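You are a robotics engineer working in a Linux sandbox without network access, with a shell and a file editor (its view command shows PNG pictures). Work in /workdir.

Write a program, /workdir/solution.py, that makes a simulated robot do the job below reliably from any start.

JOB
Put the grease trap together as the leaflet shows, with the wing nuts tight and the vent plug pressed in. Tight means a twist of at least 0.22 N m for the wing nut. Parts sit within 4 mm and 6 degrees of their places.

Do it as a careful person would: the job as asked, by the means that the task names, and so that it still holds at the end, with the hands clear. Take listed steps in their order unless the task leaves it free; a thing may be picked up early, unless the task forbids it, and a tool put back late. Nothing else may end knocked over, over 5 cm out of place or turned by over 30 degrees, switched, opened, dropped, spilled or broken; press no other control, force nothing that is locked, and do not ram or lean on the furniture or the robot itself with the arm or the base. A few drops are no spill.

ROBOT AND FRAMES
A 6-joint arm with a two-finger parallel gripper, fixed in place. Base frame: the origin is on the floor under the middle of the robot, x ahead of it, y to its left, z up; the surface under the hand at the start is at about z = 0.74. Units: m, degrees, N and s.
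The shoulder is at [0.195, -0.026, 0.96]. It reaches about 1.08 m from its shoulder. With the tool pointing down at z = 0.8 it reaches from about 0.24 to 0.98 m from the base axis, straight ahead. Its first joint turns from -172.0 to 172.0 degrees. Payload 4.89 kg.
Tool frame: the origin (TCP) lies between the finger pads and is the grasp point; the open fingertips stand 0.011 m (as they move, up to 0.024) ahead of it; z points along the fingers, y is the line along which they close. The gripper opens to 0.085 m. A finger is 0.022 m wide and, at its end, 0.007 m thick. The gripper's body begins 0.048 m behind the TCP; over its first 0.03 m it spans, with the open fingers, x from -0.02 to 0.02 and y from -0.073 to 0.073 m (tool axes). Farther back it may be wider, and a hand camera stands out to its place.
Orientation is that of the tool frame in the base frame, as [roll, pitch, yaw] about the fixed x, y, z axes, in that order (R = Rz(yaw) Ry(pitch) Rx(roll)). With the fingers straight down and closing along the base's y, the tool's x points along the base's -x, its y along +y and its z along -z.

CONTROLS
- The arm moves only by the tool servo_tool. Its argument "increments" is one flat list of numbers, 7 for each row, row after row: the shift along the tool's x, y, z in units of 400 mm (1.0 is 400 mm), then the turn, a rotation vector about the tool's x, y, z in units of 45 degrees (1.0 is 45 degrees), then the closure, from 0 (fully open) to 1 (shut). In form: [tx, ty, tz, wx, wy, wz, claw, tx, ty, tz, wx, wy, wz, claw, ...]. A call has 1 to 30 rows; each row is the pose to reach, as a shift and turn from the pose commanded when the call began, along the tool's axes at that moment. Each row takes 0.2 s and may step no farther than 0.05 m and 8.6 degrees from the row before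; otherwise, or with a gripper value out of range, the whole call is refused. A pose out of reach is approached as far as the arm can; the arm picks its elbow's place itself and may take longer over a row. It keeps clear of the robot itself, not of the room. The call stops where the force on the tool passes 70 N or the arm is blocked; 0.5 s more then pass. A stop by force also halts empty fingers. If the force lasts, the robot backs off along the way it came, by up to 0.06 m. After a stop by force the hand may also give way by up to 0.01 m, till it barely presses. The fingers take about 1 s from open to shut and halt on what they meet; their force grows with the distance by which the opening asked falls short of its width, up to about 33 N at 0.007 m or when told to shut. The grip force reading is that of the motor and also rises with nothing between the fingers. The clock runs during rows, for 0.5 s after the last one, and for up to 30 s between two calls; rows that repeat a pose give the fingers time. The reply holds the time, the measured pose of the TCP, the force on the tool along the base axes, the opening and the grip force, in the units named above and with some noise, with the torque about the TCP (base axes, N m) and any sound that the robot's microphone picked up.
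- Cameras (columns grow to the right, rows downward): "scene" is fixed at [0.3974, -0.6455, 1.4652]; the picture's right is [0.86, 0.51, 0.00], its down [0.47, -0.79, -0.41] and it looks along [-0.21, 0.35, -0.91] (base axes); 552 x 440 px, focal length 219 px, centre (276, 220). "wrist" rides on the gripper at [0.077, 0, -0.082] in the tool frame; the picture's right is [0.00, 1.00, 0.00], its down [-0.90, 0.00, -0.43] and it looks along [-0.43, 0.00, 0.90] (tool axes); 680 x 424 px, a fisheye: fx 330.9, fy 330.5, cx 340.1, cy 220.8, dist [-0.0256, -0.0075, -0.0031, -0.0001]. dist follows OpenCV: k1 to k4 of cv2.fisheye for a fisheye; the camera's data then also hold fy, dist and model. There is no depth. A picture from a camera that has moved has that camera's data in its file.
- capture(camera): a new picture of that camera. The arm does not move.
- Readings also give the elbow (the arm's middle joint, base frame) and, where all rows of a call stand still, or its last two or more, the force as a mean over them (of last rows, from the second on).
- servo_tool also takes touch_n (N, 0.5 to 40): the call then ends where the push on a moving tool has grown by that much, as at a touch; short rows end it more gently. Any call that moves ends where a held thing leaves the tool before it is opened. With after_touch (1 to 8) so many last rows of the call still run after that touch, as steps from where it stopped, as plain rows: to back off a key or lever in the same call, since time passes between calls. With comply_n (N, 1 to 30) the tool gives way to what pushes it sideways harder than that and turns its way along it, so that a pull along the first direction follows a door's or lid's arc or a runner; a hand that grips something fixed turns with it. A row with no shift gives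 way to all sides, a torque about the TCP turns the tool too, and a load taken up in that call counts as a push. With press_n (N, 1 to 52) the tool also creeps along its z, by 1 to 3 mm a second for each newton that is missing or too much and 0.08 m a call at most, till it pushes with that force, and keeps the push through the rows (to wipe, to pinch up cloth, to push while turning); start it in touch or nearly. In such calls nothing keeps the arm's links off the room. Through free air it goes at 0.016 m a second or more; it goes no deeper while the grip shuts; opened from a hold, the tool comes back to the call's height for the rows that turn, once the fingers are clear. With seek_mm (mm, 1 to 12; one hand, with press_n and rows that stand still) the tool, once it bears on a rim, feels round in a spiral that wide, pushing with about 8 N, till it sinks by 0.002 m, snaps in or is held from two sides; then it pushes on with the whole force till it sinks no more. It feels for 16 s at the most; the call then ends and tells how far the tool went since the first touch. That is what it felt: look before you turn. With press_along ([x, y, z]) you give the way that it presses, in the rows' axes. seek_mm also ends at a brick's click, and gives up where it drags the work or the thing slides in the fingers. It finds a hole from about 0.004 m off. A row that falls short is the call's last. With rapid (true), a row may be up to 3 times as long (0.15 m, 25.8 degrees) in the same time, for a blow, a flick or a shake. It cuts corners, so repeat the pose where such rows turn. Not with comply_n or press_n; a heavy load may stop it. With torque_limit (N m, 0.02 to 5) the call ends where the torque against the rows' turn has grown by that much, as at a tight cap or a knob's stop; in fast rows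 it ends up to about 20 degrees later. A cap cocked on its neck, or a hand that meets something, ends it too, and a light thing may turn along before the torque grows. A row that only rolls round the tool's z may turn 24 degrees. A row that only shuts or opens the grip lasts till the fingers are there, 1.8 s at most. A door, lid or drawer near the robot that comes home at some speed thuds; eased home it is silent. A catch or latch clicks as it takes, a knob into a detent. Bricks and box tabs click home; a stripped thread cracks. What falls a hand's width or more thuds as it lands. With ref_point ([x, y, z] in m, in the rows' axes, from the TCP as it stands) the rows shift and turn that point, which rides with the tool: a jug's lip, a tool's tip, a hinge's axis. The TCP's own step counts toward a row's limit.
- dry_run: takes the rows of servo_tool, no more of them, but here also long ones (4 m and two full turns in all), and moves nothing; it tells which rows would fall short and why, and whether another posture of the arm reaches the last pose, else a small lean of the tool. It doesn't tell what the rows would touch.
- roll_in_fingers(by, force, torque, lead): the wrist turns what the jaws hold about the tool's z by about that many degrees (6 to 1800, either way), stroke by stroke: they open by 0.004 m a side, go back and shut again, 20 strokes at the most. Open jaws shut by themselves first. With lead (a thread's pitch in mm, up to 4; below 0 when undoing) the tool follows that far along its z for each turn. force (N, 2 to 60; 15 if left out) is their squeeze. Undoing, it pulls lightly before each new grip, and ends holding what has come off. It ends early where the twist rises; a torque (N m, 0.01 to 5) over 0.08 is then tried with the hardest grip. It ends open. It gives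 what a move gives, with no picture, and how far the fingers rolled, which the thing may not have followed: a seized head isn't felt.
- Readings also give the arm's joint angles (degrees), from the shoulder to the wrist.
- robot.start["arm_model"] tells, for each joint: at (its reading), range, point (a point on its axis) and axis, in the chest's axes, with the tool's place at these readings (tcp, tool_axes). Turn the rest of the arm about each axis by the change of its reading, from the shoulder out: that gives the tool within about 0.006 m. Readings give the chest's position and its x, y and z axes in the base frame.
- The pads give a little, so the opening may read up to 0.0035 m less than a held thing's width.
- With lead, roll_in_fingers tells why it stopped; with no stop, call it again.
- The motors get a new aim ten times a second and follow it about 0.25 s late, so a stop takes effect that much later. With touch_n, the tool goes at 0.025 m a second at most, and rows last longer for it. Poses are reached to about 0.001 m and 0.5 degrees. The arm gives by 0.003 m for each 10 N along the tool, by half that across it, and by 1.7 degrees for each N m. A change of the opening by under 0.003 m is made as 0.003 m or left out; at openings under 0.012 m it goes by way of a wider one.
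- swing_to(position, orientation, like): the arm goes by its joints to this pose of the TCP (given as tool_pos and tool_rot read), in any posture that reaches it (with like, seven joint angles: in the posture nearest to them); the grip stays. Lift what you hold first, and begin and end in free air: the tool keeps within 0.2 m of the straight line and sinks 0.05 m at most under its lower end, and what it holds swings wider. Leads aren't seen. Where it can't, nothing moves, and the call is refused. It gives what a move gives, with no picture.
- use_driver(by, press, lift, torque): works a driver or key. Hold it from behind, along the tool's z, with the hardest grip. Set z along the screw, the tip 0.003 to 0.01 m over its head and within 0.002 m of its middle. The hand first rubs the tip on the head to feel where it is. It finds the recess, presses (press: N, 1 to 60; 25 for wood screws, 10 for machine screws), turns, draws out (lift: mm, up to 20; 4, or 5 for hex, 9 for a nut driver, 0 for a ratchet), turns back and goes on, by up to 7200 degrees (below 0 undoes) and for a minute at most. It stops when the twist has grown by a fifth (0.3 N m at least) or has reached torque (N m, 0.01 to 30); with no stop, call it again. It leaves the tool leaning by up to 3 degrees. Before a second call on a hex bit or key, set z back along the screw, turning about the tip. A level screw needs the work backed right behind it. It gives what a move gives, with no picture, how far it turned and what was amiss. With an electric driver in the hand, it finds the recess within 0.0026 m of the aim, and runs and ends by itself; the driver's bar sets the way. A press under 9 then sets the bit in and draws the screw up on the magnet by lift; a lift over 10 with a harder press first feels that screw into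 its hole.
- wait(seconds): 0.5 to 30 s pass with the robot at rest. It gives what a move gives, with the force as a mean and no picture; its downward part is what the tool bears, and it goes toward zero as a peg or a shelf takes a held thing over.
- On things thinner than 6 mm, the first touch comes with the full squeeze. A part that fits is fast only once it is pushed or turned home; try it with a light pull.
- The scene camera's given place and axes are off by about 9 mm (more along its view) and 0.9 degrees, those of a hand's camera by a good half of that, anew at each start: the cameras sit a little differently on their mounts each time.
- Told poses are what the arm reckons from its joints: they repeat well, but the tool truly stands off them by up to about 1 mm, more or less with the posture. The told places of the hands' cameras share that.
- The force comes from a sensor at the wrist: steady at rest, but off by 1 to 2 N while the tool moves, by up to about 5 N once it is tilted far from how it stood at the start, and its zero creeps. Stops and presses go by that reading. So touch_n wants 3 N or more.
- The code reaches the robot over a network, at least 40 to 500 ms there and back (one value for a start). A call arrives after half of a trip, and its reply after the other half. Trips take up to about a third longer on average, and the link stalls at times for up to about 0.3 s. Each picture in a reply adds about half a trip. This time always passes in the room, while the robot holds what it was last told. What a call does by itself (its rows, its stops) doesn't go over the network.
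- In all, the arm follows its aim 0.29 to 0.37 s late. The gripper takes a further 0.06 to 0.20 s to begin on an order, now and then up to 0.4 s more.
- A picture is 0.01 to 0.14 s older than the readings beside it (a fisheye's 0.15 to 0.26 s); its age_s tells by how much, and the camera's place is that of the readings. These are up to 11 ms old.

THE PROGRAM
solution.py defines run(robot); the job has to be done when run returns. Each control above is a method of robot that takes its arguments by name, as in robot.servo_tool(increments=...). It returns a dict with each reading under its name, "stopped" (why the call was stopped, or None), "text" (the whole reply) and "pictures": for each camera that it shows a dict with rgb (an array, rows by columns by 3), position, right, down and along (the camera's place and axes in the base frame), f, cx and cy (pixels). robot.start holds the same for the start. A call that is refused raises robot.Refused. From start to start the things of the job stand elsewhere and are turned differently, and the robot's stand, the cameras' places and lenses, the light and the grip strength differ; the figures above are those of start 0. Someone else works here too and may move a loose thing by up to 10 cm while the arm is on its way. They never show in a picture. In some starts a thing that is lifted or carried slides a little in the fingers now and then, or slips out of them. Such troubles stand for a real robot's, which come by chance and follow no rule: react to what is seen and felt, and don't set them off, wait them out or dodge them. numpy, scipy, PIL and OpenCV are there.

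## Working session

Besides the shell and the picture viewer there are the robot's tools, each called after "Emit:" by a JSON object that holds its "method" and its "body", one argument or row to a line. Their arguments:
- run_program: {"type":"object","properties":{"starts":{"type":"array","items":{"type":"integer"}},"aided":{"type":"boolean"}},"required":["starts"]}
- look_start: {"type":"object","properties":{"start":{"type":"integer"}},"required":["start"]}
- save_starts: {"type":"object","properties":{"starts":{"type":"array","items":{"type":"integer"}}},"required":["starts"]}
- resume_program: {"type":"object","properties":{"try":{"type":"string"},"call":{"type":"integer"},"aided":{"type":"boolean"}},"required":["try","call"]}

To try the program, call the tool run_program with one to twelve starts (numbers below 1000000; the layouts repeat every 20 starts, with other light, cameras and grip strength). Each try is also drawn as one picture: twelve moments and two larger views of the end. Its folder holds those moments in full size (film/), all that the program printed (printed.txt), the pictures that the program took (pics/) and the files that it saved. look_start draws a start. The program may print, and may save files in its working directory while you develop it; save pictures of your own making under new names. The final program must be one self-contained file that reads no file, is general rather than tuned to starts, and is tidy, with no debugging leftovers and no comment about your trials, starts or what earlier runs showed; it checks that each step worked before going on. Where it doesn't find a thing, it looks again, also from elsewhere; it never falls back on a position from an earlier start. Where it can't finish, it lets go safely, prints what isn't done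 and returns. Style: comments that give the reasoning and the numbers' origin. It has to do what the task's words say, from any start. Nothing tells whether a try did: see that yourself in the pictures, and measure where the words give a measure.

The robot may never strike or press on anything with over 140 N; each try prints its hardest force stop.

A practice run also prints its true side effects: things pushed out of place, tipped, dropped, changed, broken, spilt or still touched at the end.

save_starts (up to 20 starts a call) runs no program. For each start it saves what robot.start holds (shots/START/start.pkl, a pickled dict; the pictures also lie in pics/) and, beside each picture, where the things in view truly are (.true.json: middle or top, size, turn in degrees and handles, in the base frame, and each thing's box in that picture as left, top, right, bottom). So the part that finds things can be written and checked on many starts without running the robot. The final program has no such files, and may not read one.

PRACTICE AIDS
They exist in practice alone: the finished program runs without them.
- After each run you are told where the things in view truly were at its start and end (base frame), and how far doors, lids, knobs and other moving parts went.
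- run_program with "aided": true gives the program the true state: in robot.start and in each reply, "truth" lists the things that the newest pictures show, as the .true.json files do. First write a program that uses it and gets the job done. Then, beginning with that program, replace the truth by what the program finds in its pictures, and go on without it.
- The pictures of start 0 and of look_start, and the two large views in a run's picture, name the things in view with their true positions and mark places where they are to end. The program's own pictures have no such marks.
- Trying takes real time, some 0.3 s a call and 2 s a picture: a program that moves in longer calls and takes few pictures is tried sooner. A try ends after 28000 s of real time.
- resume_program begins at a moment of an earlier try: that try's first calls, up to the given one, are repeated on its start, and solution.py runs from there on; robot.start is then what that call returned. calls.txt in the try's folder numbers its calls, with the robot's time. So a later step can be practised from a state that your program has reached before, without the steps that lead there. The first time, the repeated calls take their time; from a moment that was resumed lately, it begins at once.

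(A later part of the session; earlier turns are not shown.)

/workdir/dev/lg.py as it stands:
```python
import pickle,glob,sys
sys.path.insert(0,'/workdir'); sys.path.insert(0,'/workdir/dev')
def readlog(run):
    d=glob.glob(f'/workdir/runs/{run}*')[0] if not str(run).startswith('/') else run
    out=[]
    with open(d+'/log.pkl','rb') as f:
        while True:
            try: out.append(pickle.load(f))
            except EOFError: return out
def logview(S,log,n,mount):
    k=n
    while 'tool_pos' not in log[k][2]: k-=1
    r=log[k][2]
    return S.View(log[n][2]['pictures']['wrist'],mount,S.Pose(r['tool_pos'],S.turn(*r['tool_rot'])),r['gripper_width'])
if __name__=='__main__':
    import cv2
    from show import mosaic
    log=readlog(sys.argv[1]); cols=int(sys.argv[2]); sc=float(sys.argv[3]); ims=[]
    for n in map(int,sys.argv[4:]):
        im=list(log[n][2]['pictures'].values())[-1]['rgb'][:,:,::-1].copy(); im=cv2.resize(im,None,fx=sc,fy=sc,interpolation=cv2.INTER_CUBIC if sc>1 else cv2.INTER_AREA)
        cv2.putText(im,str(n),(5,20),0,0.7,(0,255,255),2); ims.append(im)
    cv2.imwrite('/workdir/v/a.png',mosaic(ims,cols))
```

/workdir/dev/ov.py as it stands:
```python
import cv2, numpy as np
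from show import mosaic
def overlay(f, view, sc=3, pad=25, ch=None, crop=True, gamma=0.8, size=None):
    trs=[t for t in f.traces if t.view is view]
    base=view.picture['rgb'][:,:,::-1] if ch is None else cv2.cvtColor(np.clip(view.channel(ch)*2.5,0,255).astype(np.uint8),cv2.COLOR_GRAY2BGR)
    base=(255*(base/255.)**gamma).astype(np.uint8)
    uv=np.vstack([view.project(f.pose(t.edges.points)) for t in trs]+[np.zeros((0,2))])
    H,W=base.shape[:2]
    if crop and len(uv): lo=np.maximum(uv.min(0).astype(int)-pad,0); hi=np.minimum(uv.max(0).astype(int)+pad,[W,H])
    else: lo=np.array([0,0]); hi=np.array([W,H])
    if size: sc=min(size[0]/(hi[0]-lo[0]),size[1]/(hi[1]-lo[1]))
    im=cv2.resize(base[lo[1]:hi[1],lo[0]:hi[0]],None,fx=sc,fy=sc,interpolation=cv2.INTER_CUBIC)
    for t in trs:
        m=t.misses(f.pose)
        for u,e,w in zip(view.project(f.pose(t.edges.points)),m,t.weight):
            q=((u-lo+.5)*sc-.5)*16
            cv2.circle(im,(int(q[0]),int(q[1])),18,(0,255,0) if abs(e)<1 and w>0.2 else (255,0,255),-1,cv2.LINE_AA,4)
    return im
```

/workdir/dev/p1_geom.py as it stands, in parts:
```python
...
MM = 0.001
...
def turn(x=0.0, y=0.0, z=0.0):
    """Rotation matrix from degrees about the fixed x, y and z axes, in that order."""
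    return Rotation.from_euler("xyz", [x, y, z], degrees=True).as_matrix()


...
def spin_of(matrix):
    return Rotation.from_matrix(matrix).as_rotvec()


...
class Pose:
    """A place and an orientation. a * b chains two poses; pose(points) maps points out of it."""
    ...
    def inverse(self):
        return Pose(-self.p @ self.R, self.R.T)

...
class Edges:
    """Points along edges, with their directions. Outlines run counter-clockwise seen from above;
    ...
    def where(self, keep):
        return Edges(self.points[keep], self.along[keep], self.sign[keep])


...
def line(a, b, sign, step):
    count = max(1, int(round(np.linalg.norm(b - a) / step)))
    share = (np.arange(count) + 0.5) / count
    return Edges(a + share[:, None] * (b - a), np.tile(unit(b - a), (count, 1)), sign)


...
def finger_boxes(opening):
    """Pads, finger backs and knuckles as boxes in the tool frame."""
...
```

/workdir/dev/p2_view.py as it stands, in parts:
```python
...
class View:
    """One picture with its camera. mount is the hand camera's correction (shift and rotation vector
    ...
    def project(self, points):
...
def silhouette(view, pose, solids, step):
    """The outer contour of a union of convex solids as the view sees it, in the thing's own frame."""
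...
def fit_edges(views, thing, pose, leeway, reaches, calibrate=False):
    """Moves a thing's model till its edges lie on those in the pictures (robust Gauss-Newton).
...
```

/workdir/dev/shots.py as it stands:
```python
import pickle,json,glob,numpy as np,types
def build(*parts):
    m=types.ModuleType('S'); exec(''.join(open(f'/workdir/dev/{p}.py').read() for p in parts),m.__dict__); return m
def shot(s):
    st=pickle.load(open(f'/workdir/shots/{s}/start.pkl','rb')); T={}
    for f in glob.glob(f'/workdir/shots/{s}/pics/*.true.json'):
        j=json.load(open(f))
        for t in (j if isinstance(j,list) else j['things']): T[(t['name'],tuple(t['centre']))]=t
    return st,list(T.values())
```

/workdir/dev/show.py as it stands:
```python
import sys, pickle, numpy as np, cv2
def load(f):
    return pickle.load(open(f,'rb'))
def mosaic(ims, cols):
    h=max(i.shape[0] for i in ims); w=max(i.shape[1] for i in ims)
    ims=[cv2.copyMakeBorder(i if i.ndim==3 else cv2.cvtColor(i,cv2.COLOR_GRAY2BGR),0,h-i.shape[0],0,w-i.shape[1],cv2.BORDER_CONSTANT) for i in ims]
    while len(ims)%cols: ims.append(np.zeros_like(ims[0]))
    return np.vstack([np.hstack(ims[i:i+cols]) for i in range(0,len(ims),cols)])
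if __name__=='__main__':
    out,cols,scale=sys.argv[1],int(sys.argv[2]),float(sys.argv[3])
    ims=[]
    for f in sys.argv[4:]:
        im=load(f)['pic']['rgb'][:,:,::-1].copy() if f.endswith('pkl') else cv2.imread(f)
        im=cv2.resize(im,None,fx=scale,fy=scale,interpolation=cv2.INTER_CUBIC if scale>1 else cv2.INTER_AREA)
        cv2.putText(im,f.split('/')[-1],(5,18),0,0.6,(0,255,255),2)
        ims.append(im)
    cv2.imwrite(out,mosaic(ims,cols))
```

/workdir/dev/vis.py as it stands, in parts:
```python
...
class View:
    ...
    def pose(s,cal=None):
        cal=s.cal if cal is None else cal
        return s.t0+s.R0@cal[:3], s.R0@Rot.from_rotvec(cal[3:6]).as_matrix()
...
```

View /workdir/v/a.png

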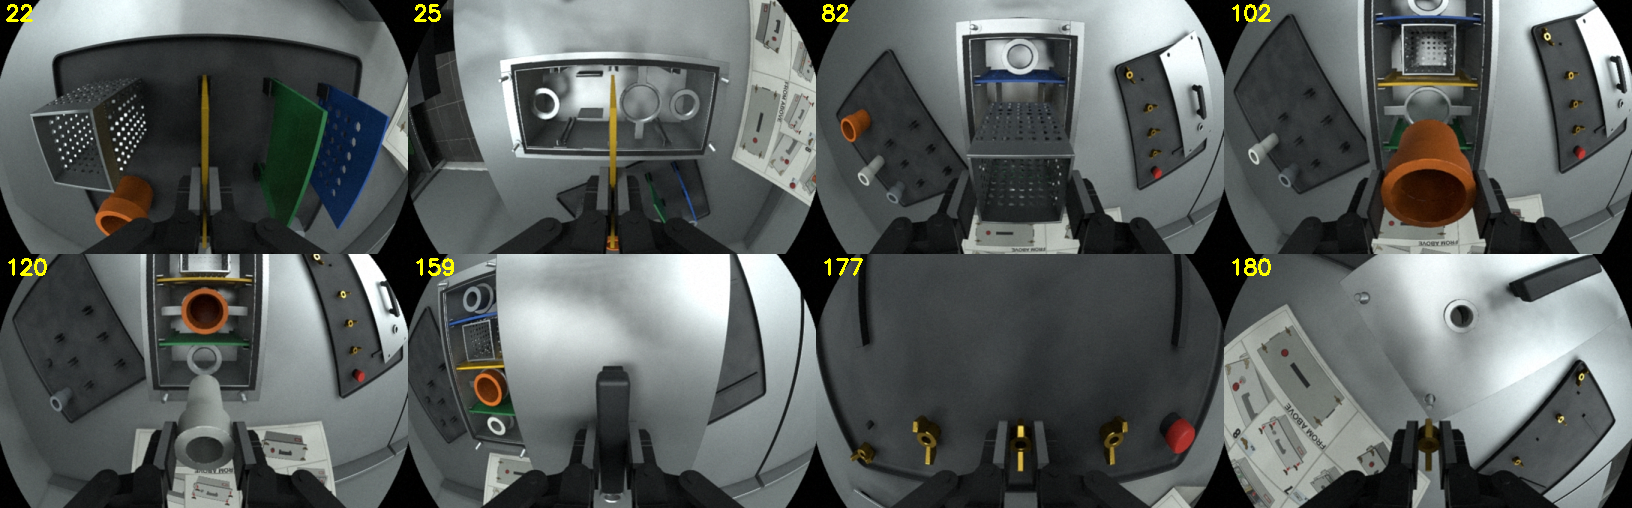

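```bash
cd /workdir/dev; cat > hd.py <<'E'
# collects in-hand looks from runs: (run, part name, held0, ref call, [look calls])
import re,sys,pickle,numpy as np
from shots import *
from lg import *
def collect(S,run):
    L=open(f'/workdir/runs/{run}/calls.log').read().split('\n'); log=readlog(run); n=0; out=[]
    parts={p.name:p for p,_ in S.STEPS}
    for l in L:
        if l[:1].isdigit(): n=int(l.split()[0])
        if l.startswith('# tank ['): mount=np.array([float(x) for x in re.findall(r'-?\d\.?\d*(?:e-?\d+)?',l[l.rindex('['):])])
        if l.startswith('# plan'): part=parts[l[7:l.index(' cost')]]
        if l.startswith('# near'):
            v=[float(x) for x in re.findall(r'\[(.*?)\]',l)[1].replace('|','').split()]; pose=S.Pose(np.array(v[:3])/1000,S.turn(*v[3:])); new=True
        if l.startswith('# in hand'):
            view=logview(S,log,n,mount)
            if new:
                lay=view.tool.inverse()*pose; pitch=np.degrees(np.arctan2(-lay.R[0,2],-lay.R[2,2]))
                out.append((part,S.Pose(lay.p*[1,0,1],S.turn(y=pitch)@S.FINGERS_DOWN),[])); new=False
            c=(view.tool*out[-1][1])([0,0,(part.top-part.height)/2])
            ts=[t for t in log[n][2].get('truth') or [] if part.name in t['name']]
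            t=min(ts,key=lambda t:np.linalg.norm(t['centre']-c)) if ts else None
            out[-1][2].append((n,view,t))
    return out
E
cat > t15.py <<'E'
from hd import *
import cv2
from ov import overlay
from show import mosaic
S=build('p1_geom','p2_view','p2b_search','p3_things'); MM=1e-3
class Held:
    def __init__(s,part): s.part=part
    def outlines(s,view,pose):
        p=s.part
        if p is S.LID: return p.outlines(view,pose)
        c=S.silhouette(view,pose,p.solids,(0.4 if 'baffle' in p.name else 1)*MM)
        c=c.where(np.abs(c.along[:,1])>0.6)
        out=[(c,p.paint)] if p.paint else [(S.Edges(c.points,c.along,0),'grey')]
        if len(p.marks.points): out.append((p.marks,'grey'))
        return out
def fit(part,view,held,starts):
    H=Held(part)
    fs=[S.fit_edges([view],H,view.tool*held*S.Pose([0,0,-z*MM],S.turn(y=a)),(0,0.5,4,0,3,0),(6,4,3,2)) for z,a in starts]
    return max(fs,key=lambda f:f.support-0.004*np.linalg.norm(((view.tool*held).inverse()*f.pose).p)/MM)
ims=[]; res={}
for s in (0,2,3,4,5,6,7,8,9,10):
    for part,held,looks in collect(S,f'010_start{s}'):
        if sys.argv[1] not in part.name or len(looks)<2: continue
        ref=fit(part,looks[0][1],held,[(0,0)]); bias=ref.pose.inverse()*looks[0][1].tool*held
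        mid=[0,0,(part.top-part.height)/2]
        tr=lambda v,t:(v.tool*held).inverse()(t['centre'])-mid
        o=[]
        for n,v,t in looks[1:int(sys.argv[2])]:
            f=fit(part,v,held,[(z,0) for z in (0,5,10,15)]); d=(v.tool*held).inverse()*f.pose*bias
            e=(d(mid)-mid)/MM; T=(tr(v,t)-tr(*looks[0][1:]))/MM if t and looks[0][2] else np.zeros(3)*np.nan
            o.append('x%.1f/%.1f z%.1f/%.1f p%.1f/%s s%.2f'%(e[0],T[0],e[2],T[2],np.degrees(S.spin_of(d.R))[1],t and t['tilt'],f.support))
            ims.append(overlay(f,v,size=(200,300)))
        b=bias.inverse()
        print(s,part.name[:3],'ref z%.1f p%.1f s%.2f n%d |'%(b.p[2]/MM,np.degrees(S.spin_of(b.R))[1],ref.support,ref.count),' | '.join(o))
cv2.imwrite('/workdir/v/a.png',mosaic(ims[:24],12))
E
python3 t15.py baffle 3
```

```text
0 yel ref z-0.0 p0.1 s1.00 n8 | x0.2/-0.5 z0.0/0.3 p-0.2/0 s1.00 | x0.1/1.2 z0.0/1.8 p-0.1/8 s0.00
0 gre ref z0.0 p-0.2 s0.75 n8 | x2.3/-0.4 z0.6/-15.1 p-2.8/3 s0.50 | x1.6/-0.1 z-9.6/-14.6 p-1.9/0 s0.62
0 blu ref z0.1 p-0.2 s1.00 n8 | x0.6/-1.1 z-4.8/1.0 p-0.8/0 s1.00
2 yel ref z0.0 p-0.2 s1.00 n8 | x-0.1/-0.7 z-0.0/-0.5 p0.2/0 s1.00
2 gre ref z-0.0 p0.0 s1.00 n8 | x0.8/0.6 z-9.9/-0.5 p-1.0/0 s1.00
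2 blu ref z-0.0 p0.2 s1.00 n8 | x0.1/0.5 z0.0/-0.6 p-0.1/0 s1.00
3 yel ref z0.0 p-0.2 s1.00 n8 | x-0.7/-0.3 z-0.1/0.8 p0.8/0 s1.00
3 gre ref z0.0 p-0.2 s0.88 n8 | x-0.8/-0.8 z-0.1/0.3 p0.9/0 s1.00 | x-1.5/-0.6 z-0.3/0.1 p1.7/1 s1.00
3 blu ref z0.1 p-0.4 s1.00 n8 | x-0.6/-0.5 z-0.1/-0.3 p0.7/0 s1.00
4 yel ref z-0.0 p0.0 s1.00 n8 | x-0.2/0.2 z-0.0/-0.0 p0.2/0 s1.00
4 gre ref z0.1 p-0.3 s1.00 n8 | x-0.1/0.2 z-0.0/0.7 p0.2/0 s1.00
4 blu ref z0.0 p-0.0 s1.00 n8 | x-0.5/-0.1 z-0.1/-3.3 p0.6/0 s1.00
5 yel ref z0.0 p-0.2 s1.00 n8 | x0.7/0.4 z-14.9/1.0 p-0.9/0 s1.00
5 gre ref z0.1 p-0.5 s0.88 n8 | x0.8/-0.1 z-9.9/0.9 p-0.9/0 s1.00
5 blu ref z0.0 p-0.2 s1.00 n8 | x-0.0/-0.0 z-0.0/0.8 p0.0/0 s1.00
6 yel ref z0.0 p-0.2 s1.00 n8 | x-0.7/-0.1 z-0.1/-7.6 p0.9/0 s1.00 | x0.2/0.8 z0.0/-6.2 p-0.3/2 s1.00
6 gre ref z0.0 p-0.1 s1.00 n8 | x-0.8/-0.0 z-0.1/-6.2 p1.0/1 s1.00 | x1.7/1.6 z0.4/-5.2 p-2.0/4 s1.00
7 yel ref z-0.0 p0.0 s0.88 n8 | x0.2/0.4 z0.0/0.4 p-0.3/0 s1.00
7 gre ref z-0.0 p0.0 s0.75 n8 | x0.3/0.1 z0.1/0.3 p-0.4/0 s1.00
7 blu ref z0.1 p-0.4 s1.00 n8 | x0.1/0.6 z0.0/0.3 p-0.1/0 s1.00
8 yel ref z-0.0 p0.2 s1.00 n8 | x1.0/-0.2 z0.2/-0.9 p-1.2/0 s1.00
8 gre ref z-0.0 p0.1 s0.88 n8 | x0.9/0.7 z0.2/1.1 p-1.1/0 s0.75 | x0.1/-2.0 z0.0/2.4 p-0.1/5 s0.00
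9 yel ref z-0.0 p0.2 s1.00 n8 | x-0.1/-0.3 z-0.0/-0.9 p0.2/0 s1.00 | x0.2/2.9 z0.0/-0.1 p-0.2/12 s0.00
10 yel ref z0.0 p-0.0 s1.00 n8 | x-0.2/-0.9 z-0.0/0.3 p0.2/0 s1.00 | x-1.1/-4.3 z-0.1/1.2 p1.3/6 s0.25
```

```bash
cd /workdir/dev; cat > t16.py <<'E'
from hd import *
import cv2
S=build('p1_geom','p2_view','p2b_search','p3_things'); ims=[]
for s in (0,4,6,8):
    for part,held,looks in collect(S,f'010_start{s}')[:2]:
        for n,v,t in looks[:2]:
            P=v.tool*held; im=cv2.resize(v.picture['rgb'][100:,315:365,::-1],None,fx=2,fy=2,interpolation=cv2.INTER_CUBIC)
            for q in ([-53.5,0,-95],[-53.5,0,0],[53.5,0,0]):
                u=(v.project(P(np.array(q)/1000))-[315,100]+.5)*2; cv2.line(im,(0,int(u[1])),(25,int(u[1])),(0,0,255),1)
            cv2.putText(im,f'{s}:{n}',(2,640),0,0.5,(0,255,255),1); ims.append(im)
cv2.imwrite('/workdir/v/a.png',np.hstack(ims))
E
python3 t16.py
```

```text
(no output)
```

View /workdir/v/a.png

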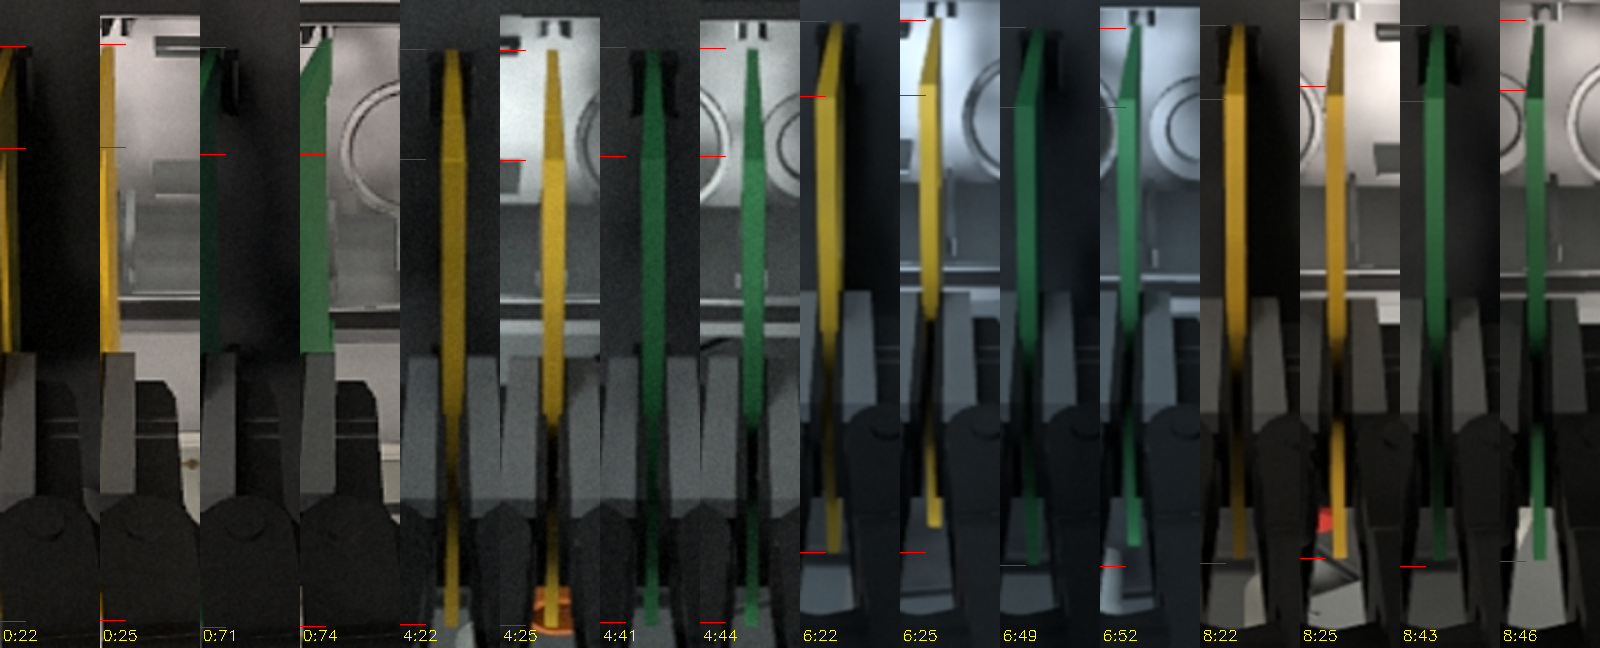

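```bash
cd /workdir/dev; python3 - <<'E'
s=open('hd.py').read()
s=s.replace("            view=logview(S,log,n,mount)\n","            view=logview(S,log,n,mount); st=log[0][2]\n            view.tool=view.told*(S.Pose(st['tool_pos'],S.turn(*st['tool_rot'])).inverse()*S.View(st['pictures']['wrist']).told).inverse()\n            view.screens=S.finger_boxes(part.width+0.004)\n")
open('hd.py','w').write(s)
s=open('t15.py').read()
s=s.replace("        return out\n","        if 'baffle' in p.name: out.append((S.line(np.array([-53.5,1,0])*MM,np.array([-53.5,-1,0])*MM,0,0.4*MM),'grey'))\n        return out\n")
s=s.replace("print(s,part.name[:3],'ref z%.1f p%.1f s%.2f n%d |'%(b.p[2]/MM,np.degrees(S.spin_of(b.R))[1],ref.support,ref.count),' | '.join(o))","print(s,part.name[:3],'z%.1f p%.1f s%.2f n%d |'%(b.p[2]/MM,np.degrees(S.spin_of(b.R))[1],ref.support,ref.count),' | '.join(o))")
open('t15.py','w').write(s)
E
python3 t15.py baffle 3
```

```text
0 yel z-1.1 p-0.1 s0.77 n13 | x-0.2/-0.8 z0.4/0.2 p0.2/0 s0.92 | x0.6/1.0 z-5.4/1.5 p-0.7/8 s0.31
0 gre z-0.1 p-0.3 s0.54 n13 | x1.3/-0.5 z-2.6/-15.2 p-1.5/3 s0.46 | x0.8/-0.2 z-1.7/-14.9 p-0.9/0 s0.46
0 blu z0.5 p-0.1 s0.77 n13 | x-0.0/-0.9 z0.1/0.8 p0.0/0 s0.77
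2 yel z0.8 p-0.1 s1.00 n20 | x-0.1/-0.8 z0.3/-0.4 p0.2/0 s0.95
2 gre z1.2 p0.0 s0.75 n20 | x0.1/0.4 z0.3/-0.4 p-0.1/0 s0.70
2 blu z0.4 p0.1 s0.75 n20 | x0.1/0.3 z-1.4/-0.5 p-0.1/0 s0.80
3 yel z0.9 p-0.1 s1.00 n16 | x0.0/0.8 z0.0/1.2 p-0.0/0 s1.00
3 gre z1.2 p-0.1 s1.00 n16 | x-0.0/0.5 z-0.1/0.4 p0.0/0 s1.00 | x-0.8/0.7 z1.0/0.3 p0.9/1 s0.81
3 blu z1.3 p-0.2 s1.00 n16 | x-0.0/0.4 z0.2/-0.2 p0.0/0 s0.88
4 yel z0.9 p0.2 s0.72 n18 | x0.2/0.3 z-0.6/0.2 p-0.2/0 s0.72
4 gre z1.0 p-0.2 s0.50 n18 | x0.6/0.3 z-7.1/0.6 p-0.7/0 s0.56
4 blu z0.7 p-0.0 s0.50 n18 | x-0.2/0.1 z-3.2/-3.4 p0.2/0 s0.67
5 yel z0.7 p0.0 s1.00 n16 | x-0.1/0.6 z0.5/0.8 p0.1/0 s1.00
5 gre z2.1 p-0.3 s0.81 n16 | x0.1/-0.3 z-2.0/0.8 p-0.1/0 s0.75
5 blu z-0.0 p-0.2 s0.69 n16 | x-0.1/-0.1 z0.0/0.6 p0.1/0 s0.69
6 yel z1.0 p-0.2 s0.92 n13 | x-0.3/-0.4 z-9.0/-7.6 p0.4/0 s1.00 | x1.0/0.9 z-9.9/-6.2 p-1.1/2 s1.00
6 gre z-0.6 p-0.2 s1.00 n13 | x-0.5/0.1 z-4.4/-6.1 p0.6/1 s0.92 | x2.4/1.8 z-8.1/-5.3 p-3.0/4 s1.00
7 yel z-0.1 p-0.1 s0.95 n20 | x-0.0/0.3 z0.1/0.1 p0.0/0 s0.95
7 gre z0.0 p0.0 s0.85 n20 | x0.0/-0.2 z0.2/0.7 p-0.1/0 s1.00
7 blu z-0.1 p-0.2 s1.00 n20 | x-0.0/0.4 z0.1/0.2 p0.1/0 s1.00
8 yel z-2.2 p0.0 s1.00 n15 | x-0.0/-2.2 z0.3/-1.1 p0.0/0 s1.00
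8 gre z-1.8 p-0.0 s0.93 n15 | x0.1/-0.8 z0.0/0.8 p-0.1/0 s0.93 | x-0.7/-3.0 z-2.4/1.7 p0.9/5 s0.27
9 yel z-1.6 p0.1 s1.00 n13 | x0.0/-0.3 z-1.1/-0.8 p-0.0/0 s1.00 | x1.3/2.6 z-6.4/0.3 p-1.6/12 s0.38
10 yel z0.5 p0.0 s0.94 n18 | x-0.0/-0.6 z0.2/0.3 p0.0/0 s0.89 | x-1.0/-4.4 z-3.1/1.2 p1.2/6 s0.56
```

```bash
cd /workdir/dev; for p in basket cup pipe lid nut; do python3 t15.py $p 2 | paste - - ; done
```

```text
0 str z-0.2 p-0.6 s0.79 n213 | x-0.0/-0.4 z-1.7/0.0 p0.0/0 s0.64	2 str z0.5 p-0.4 s0.78 n213 | x-0.3/-0.4 z0.1/0.6 p0.4/1 s0.72
3 str z-0.6 p-1.2 s0.70 n220 | x-0.8/-1.2 z-0.1/0.3 p1.0/1 s0.62	4 str z-1.6 p-0.4 s0.60 n213 | x-0.5/-0.7 z-3.5/-5.8 p0.6/0 s0.62
5 str z0.5 p-0.4 s0.78 n220 | x-0.2/-0.3 z0.0/0.2 p0.3/0 s0.75	7 str z0.0 p-0.2 s0.73 n220 | x0.0/1.9 z0.2/-0.7 p-0.0/0 s0.78
0 ski z-0.1 p-0.7 s0.92 n181 | x0.0/1.1 z0.0/-1.0 p-0.0/0 s0.91	2 ski z0.0 p-0.5 s0.92 n185 | x-0.1/0.4 z-0.2/-0.5 p0.2/0 s0.75
3 ski z0.2 p-1.1 s0.84 n183 | x-0.1/-1.0 z0.6/-0.4 p0.3/1 s0.80	4 ski z-0.1 p-0.7 s0.92 n181 | x-0.0/-0.9 z-0.1/0.6 p0.1/0 s0.77
5 ski z-0.4 p-0.5 s0.89 n185 | x0.0/0.4 z-0.0/-0.4 p-0.0/0 s0.82	7 ski z-0.4 p-0.7 s0.94 n184 | x-0.1/0.1 z-0.0/0.0 p0.1/0 s0.84
0 out z0.1 p-0.3 s0.85 n146 | x-0.0/-0.6 z0.1/0.4 p0.1/0 s0.82	0 inl z0.3 p0.6 s0.62 n143 | x0.1/1.4 z-0.1/0.3 p-0.3/1 s0.83
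2 out z0.4 p-0.2 s0.84 n147 | x0.0/-0.0 z-0.1/-0.1 p-0.1/1 s0.75	2 inl z0.1 p-0.8 s0.78 n145 | x-0.1/0.5 z0.3/-0.3 p0.2/1 s0.59
3 out z-0.5 p-1.6 s0.59 n148 | x-0.5/-0.1 z-0.6/-0.6 p0.7/2 s0.60	3 inl z1.6 p1.0 s0.43 n148 | x1.1/-0.3 z-1.1/-2.1 p-2.3/2 s0.63
4 out z-0.2 p-0.1 s0.93 n145 | x0.0/-1.0 z-0.1/-0.5 p-0.1/0 s0.86	4 inl z-0.0 p-0.9 s0.82 n143 | x-0.6/-0.6 z0.3/-0.8 p1.3/0 s0.67
5 out z0.6 p-0.1 s0.98 n148 | x-0.1/0.3 z0.1/-0.2 p0.1/0 s0.80	5 inl z0.0 p-0.5 s0.99 n148 | x-0.1/0.5 z-0.1/-0.2 p0.3/0 s0.76
7 out z0.0 p-0.3 s0.90 n148 | x-0.0/-0.5 z-0.0/0.1 p0.0/0 s0.86	7 inl z-0.2 p-1.1 s0.81 n147 | x-0.4/-0.2 z0.0/0.1 p0.8/0 s0.71
0 lid z-0.1 p0.1 s1.00 n48 | x-0.0/2.5 z0.0/-0.0 p-0.1/0 s1.00	2 lid z-0.3 p-0.1 s0.70 n43 | x-0.0/-0.8 z0.0/0.4 p-0.2/0 s0.86
3 lid z0.1 p-0.7 s0.96 n47 | x0.1/-0.6 z-0.3/-0.4 p0.4/0 s0.98	4 lid z-0.1 p0.1 s0.98 n47 | x-0.0/0.6 z0.1/0.0 p-0.0/0 s0.98
5 lid z0.2 p0.1 s1.00 n44 | x0.0/-0.3 z0.2/0.1 p0.1/0 s1.00	7 lid z-0.2 p-0.1 s0.94 n48 | x-0.0/0.0 z-0.3/-0.3 p-0.0/0 s1.00
0 win z0.2 p-1.1 s0.47 n32 | x-0.0/-2.4 z-0.2/-0.1 p1.2/12 s0.50	2 win z-0.0 p-1.8 s0.67 n36 | x0.0/-0.1 z0.0/1.1 p-0.3/0 s0.78
2 win z0.4 p-1.0 s0.58 n36 | x-0.0/0.1 z-0.2/-0.4 p1.3/1 s0.83	2 win z-0.1 p-2.2 s0.69 n36 | x-0.0/0.3 z-0.1/-0.6 p2.2/2 s0.72
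2 win z0.3 p-0.9 s0.67 n36 | x0.0/1.1 z0.3/-0.7 p-0.3/0 s0.81	3 win z0.8 p-1.7 s0.70 n37 | x-0.0/0.2 z2.2/1.7 p0.7/0 s0.70
4 win z0.5 p0.7 s0.53 n36 | x0.0/-1.2 z-0.2/0.1 p-1.6/0 s0.42	4 win z0.8 p-2.1 s0.56 n36 | x-0.1/-0.5 z-0.2/-0.9 p2.8/1 s0.44
4 win z0.7 p-1.0 s0.64 n36 | x-0.0/-0.1 z-0.3/-0.1 p1.6/0 s0.58	5 win z0.9 p-1.6 s0.73 n37 | x-0.0/0.2 z-0.2/-0.8 p1.3/1 s0.59
5 win z0.7 p-1.9 s0.73 n37 | x-0.1/1.3 z0.0/-0.5 p2.4/1 s0.76	7 win z0.8 p-1.1 s0.69 n36 | x-0.1/2.6 z0.1/-0.6 p2.9/0 s0.61
7 win z0.4 p-2.1 s0.75 n36 | x-0.0/1.7 z-0.2/0.2 p2.5/1 s0.72	
```

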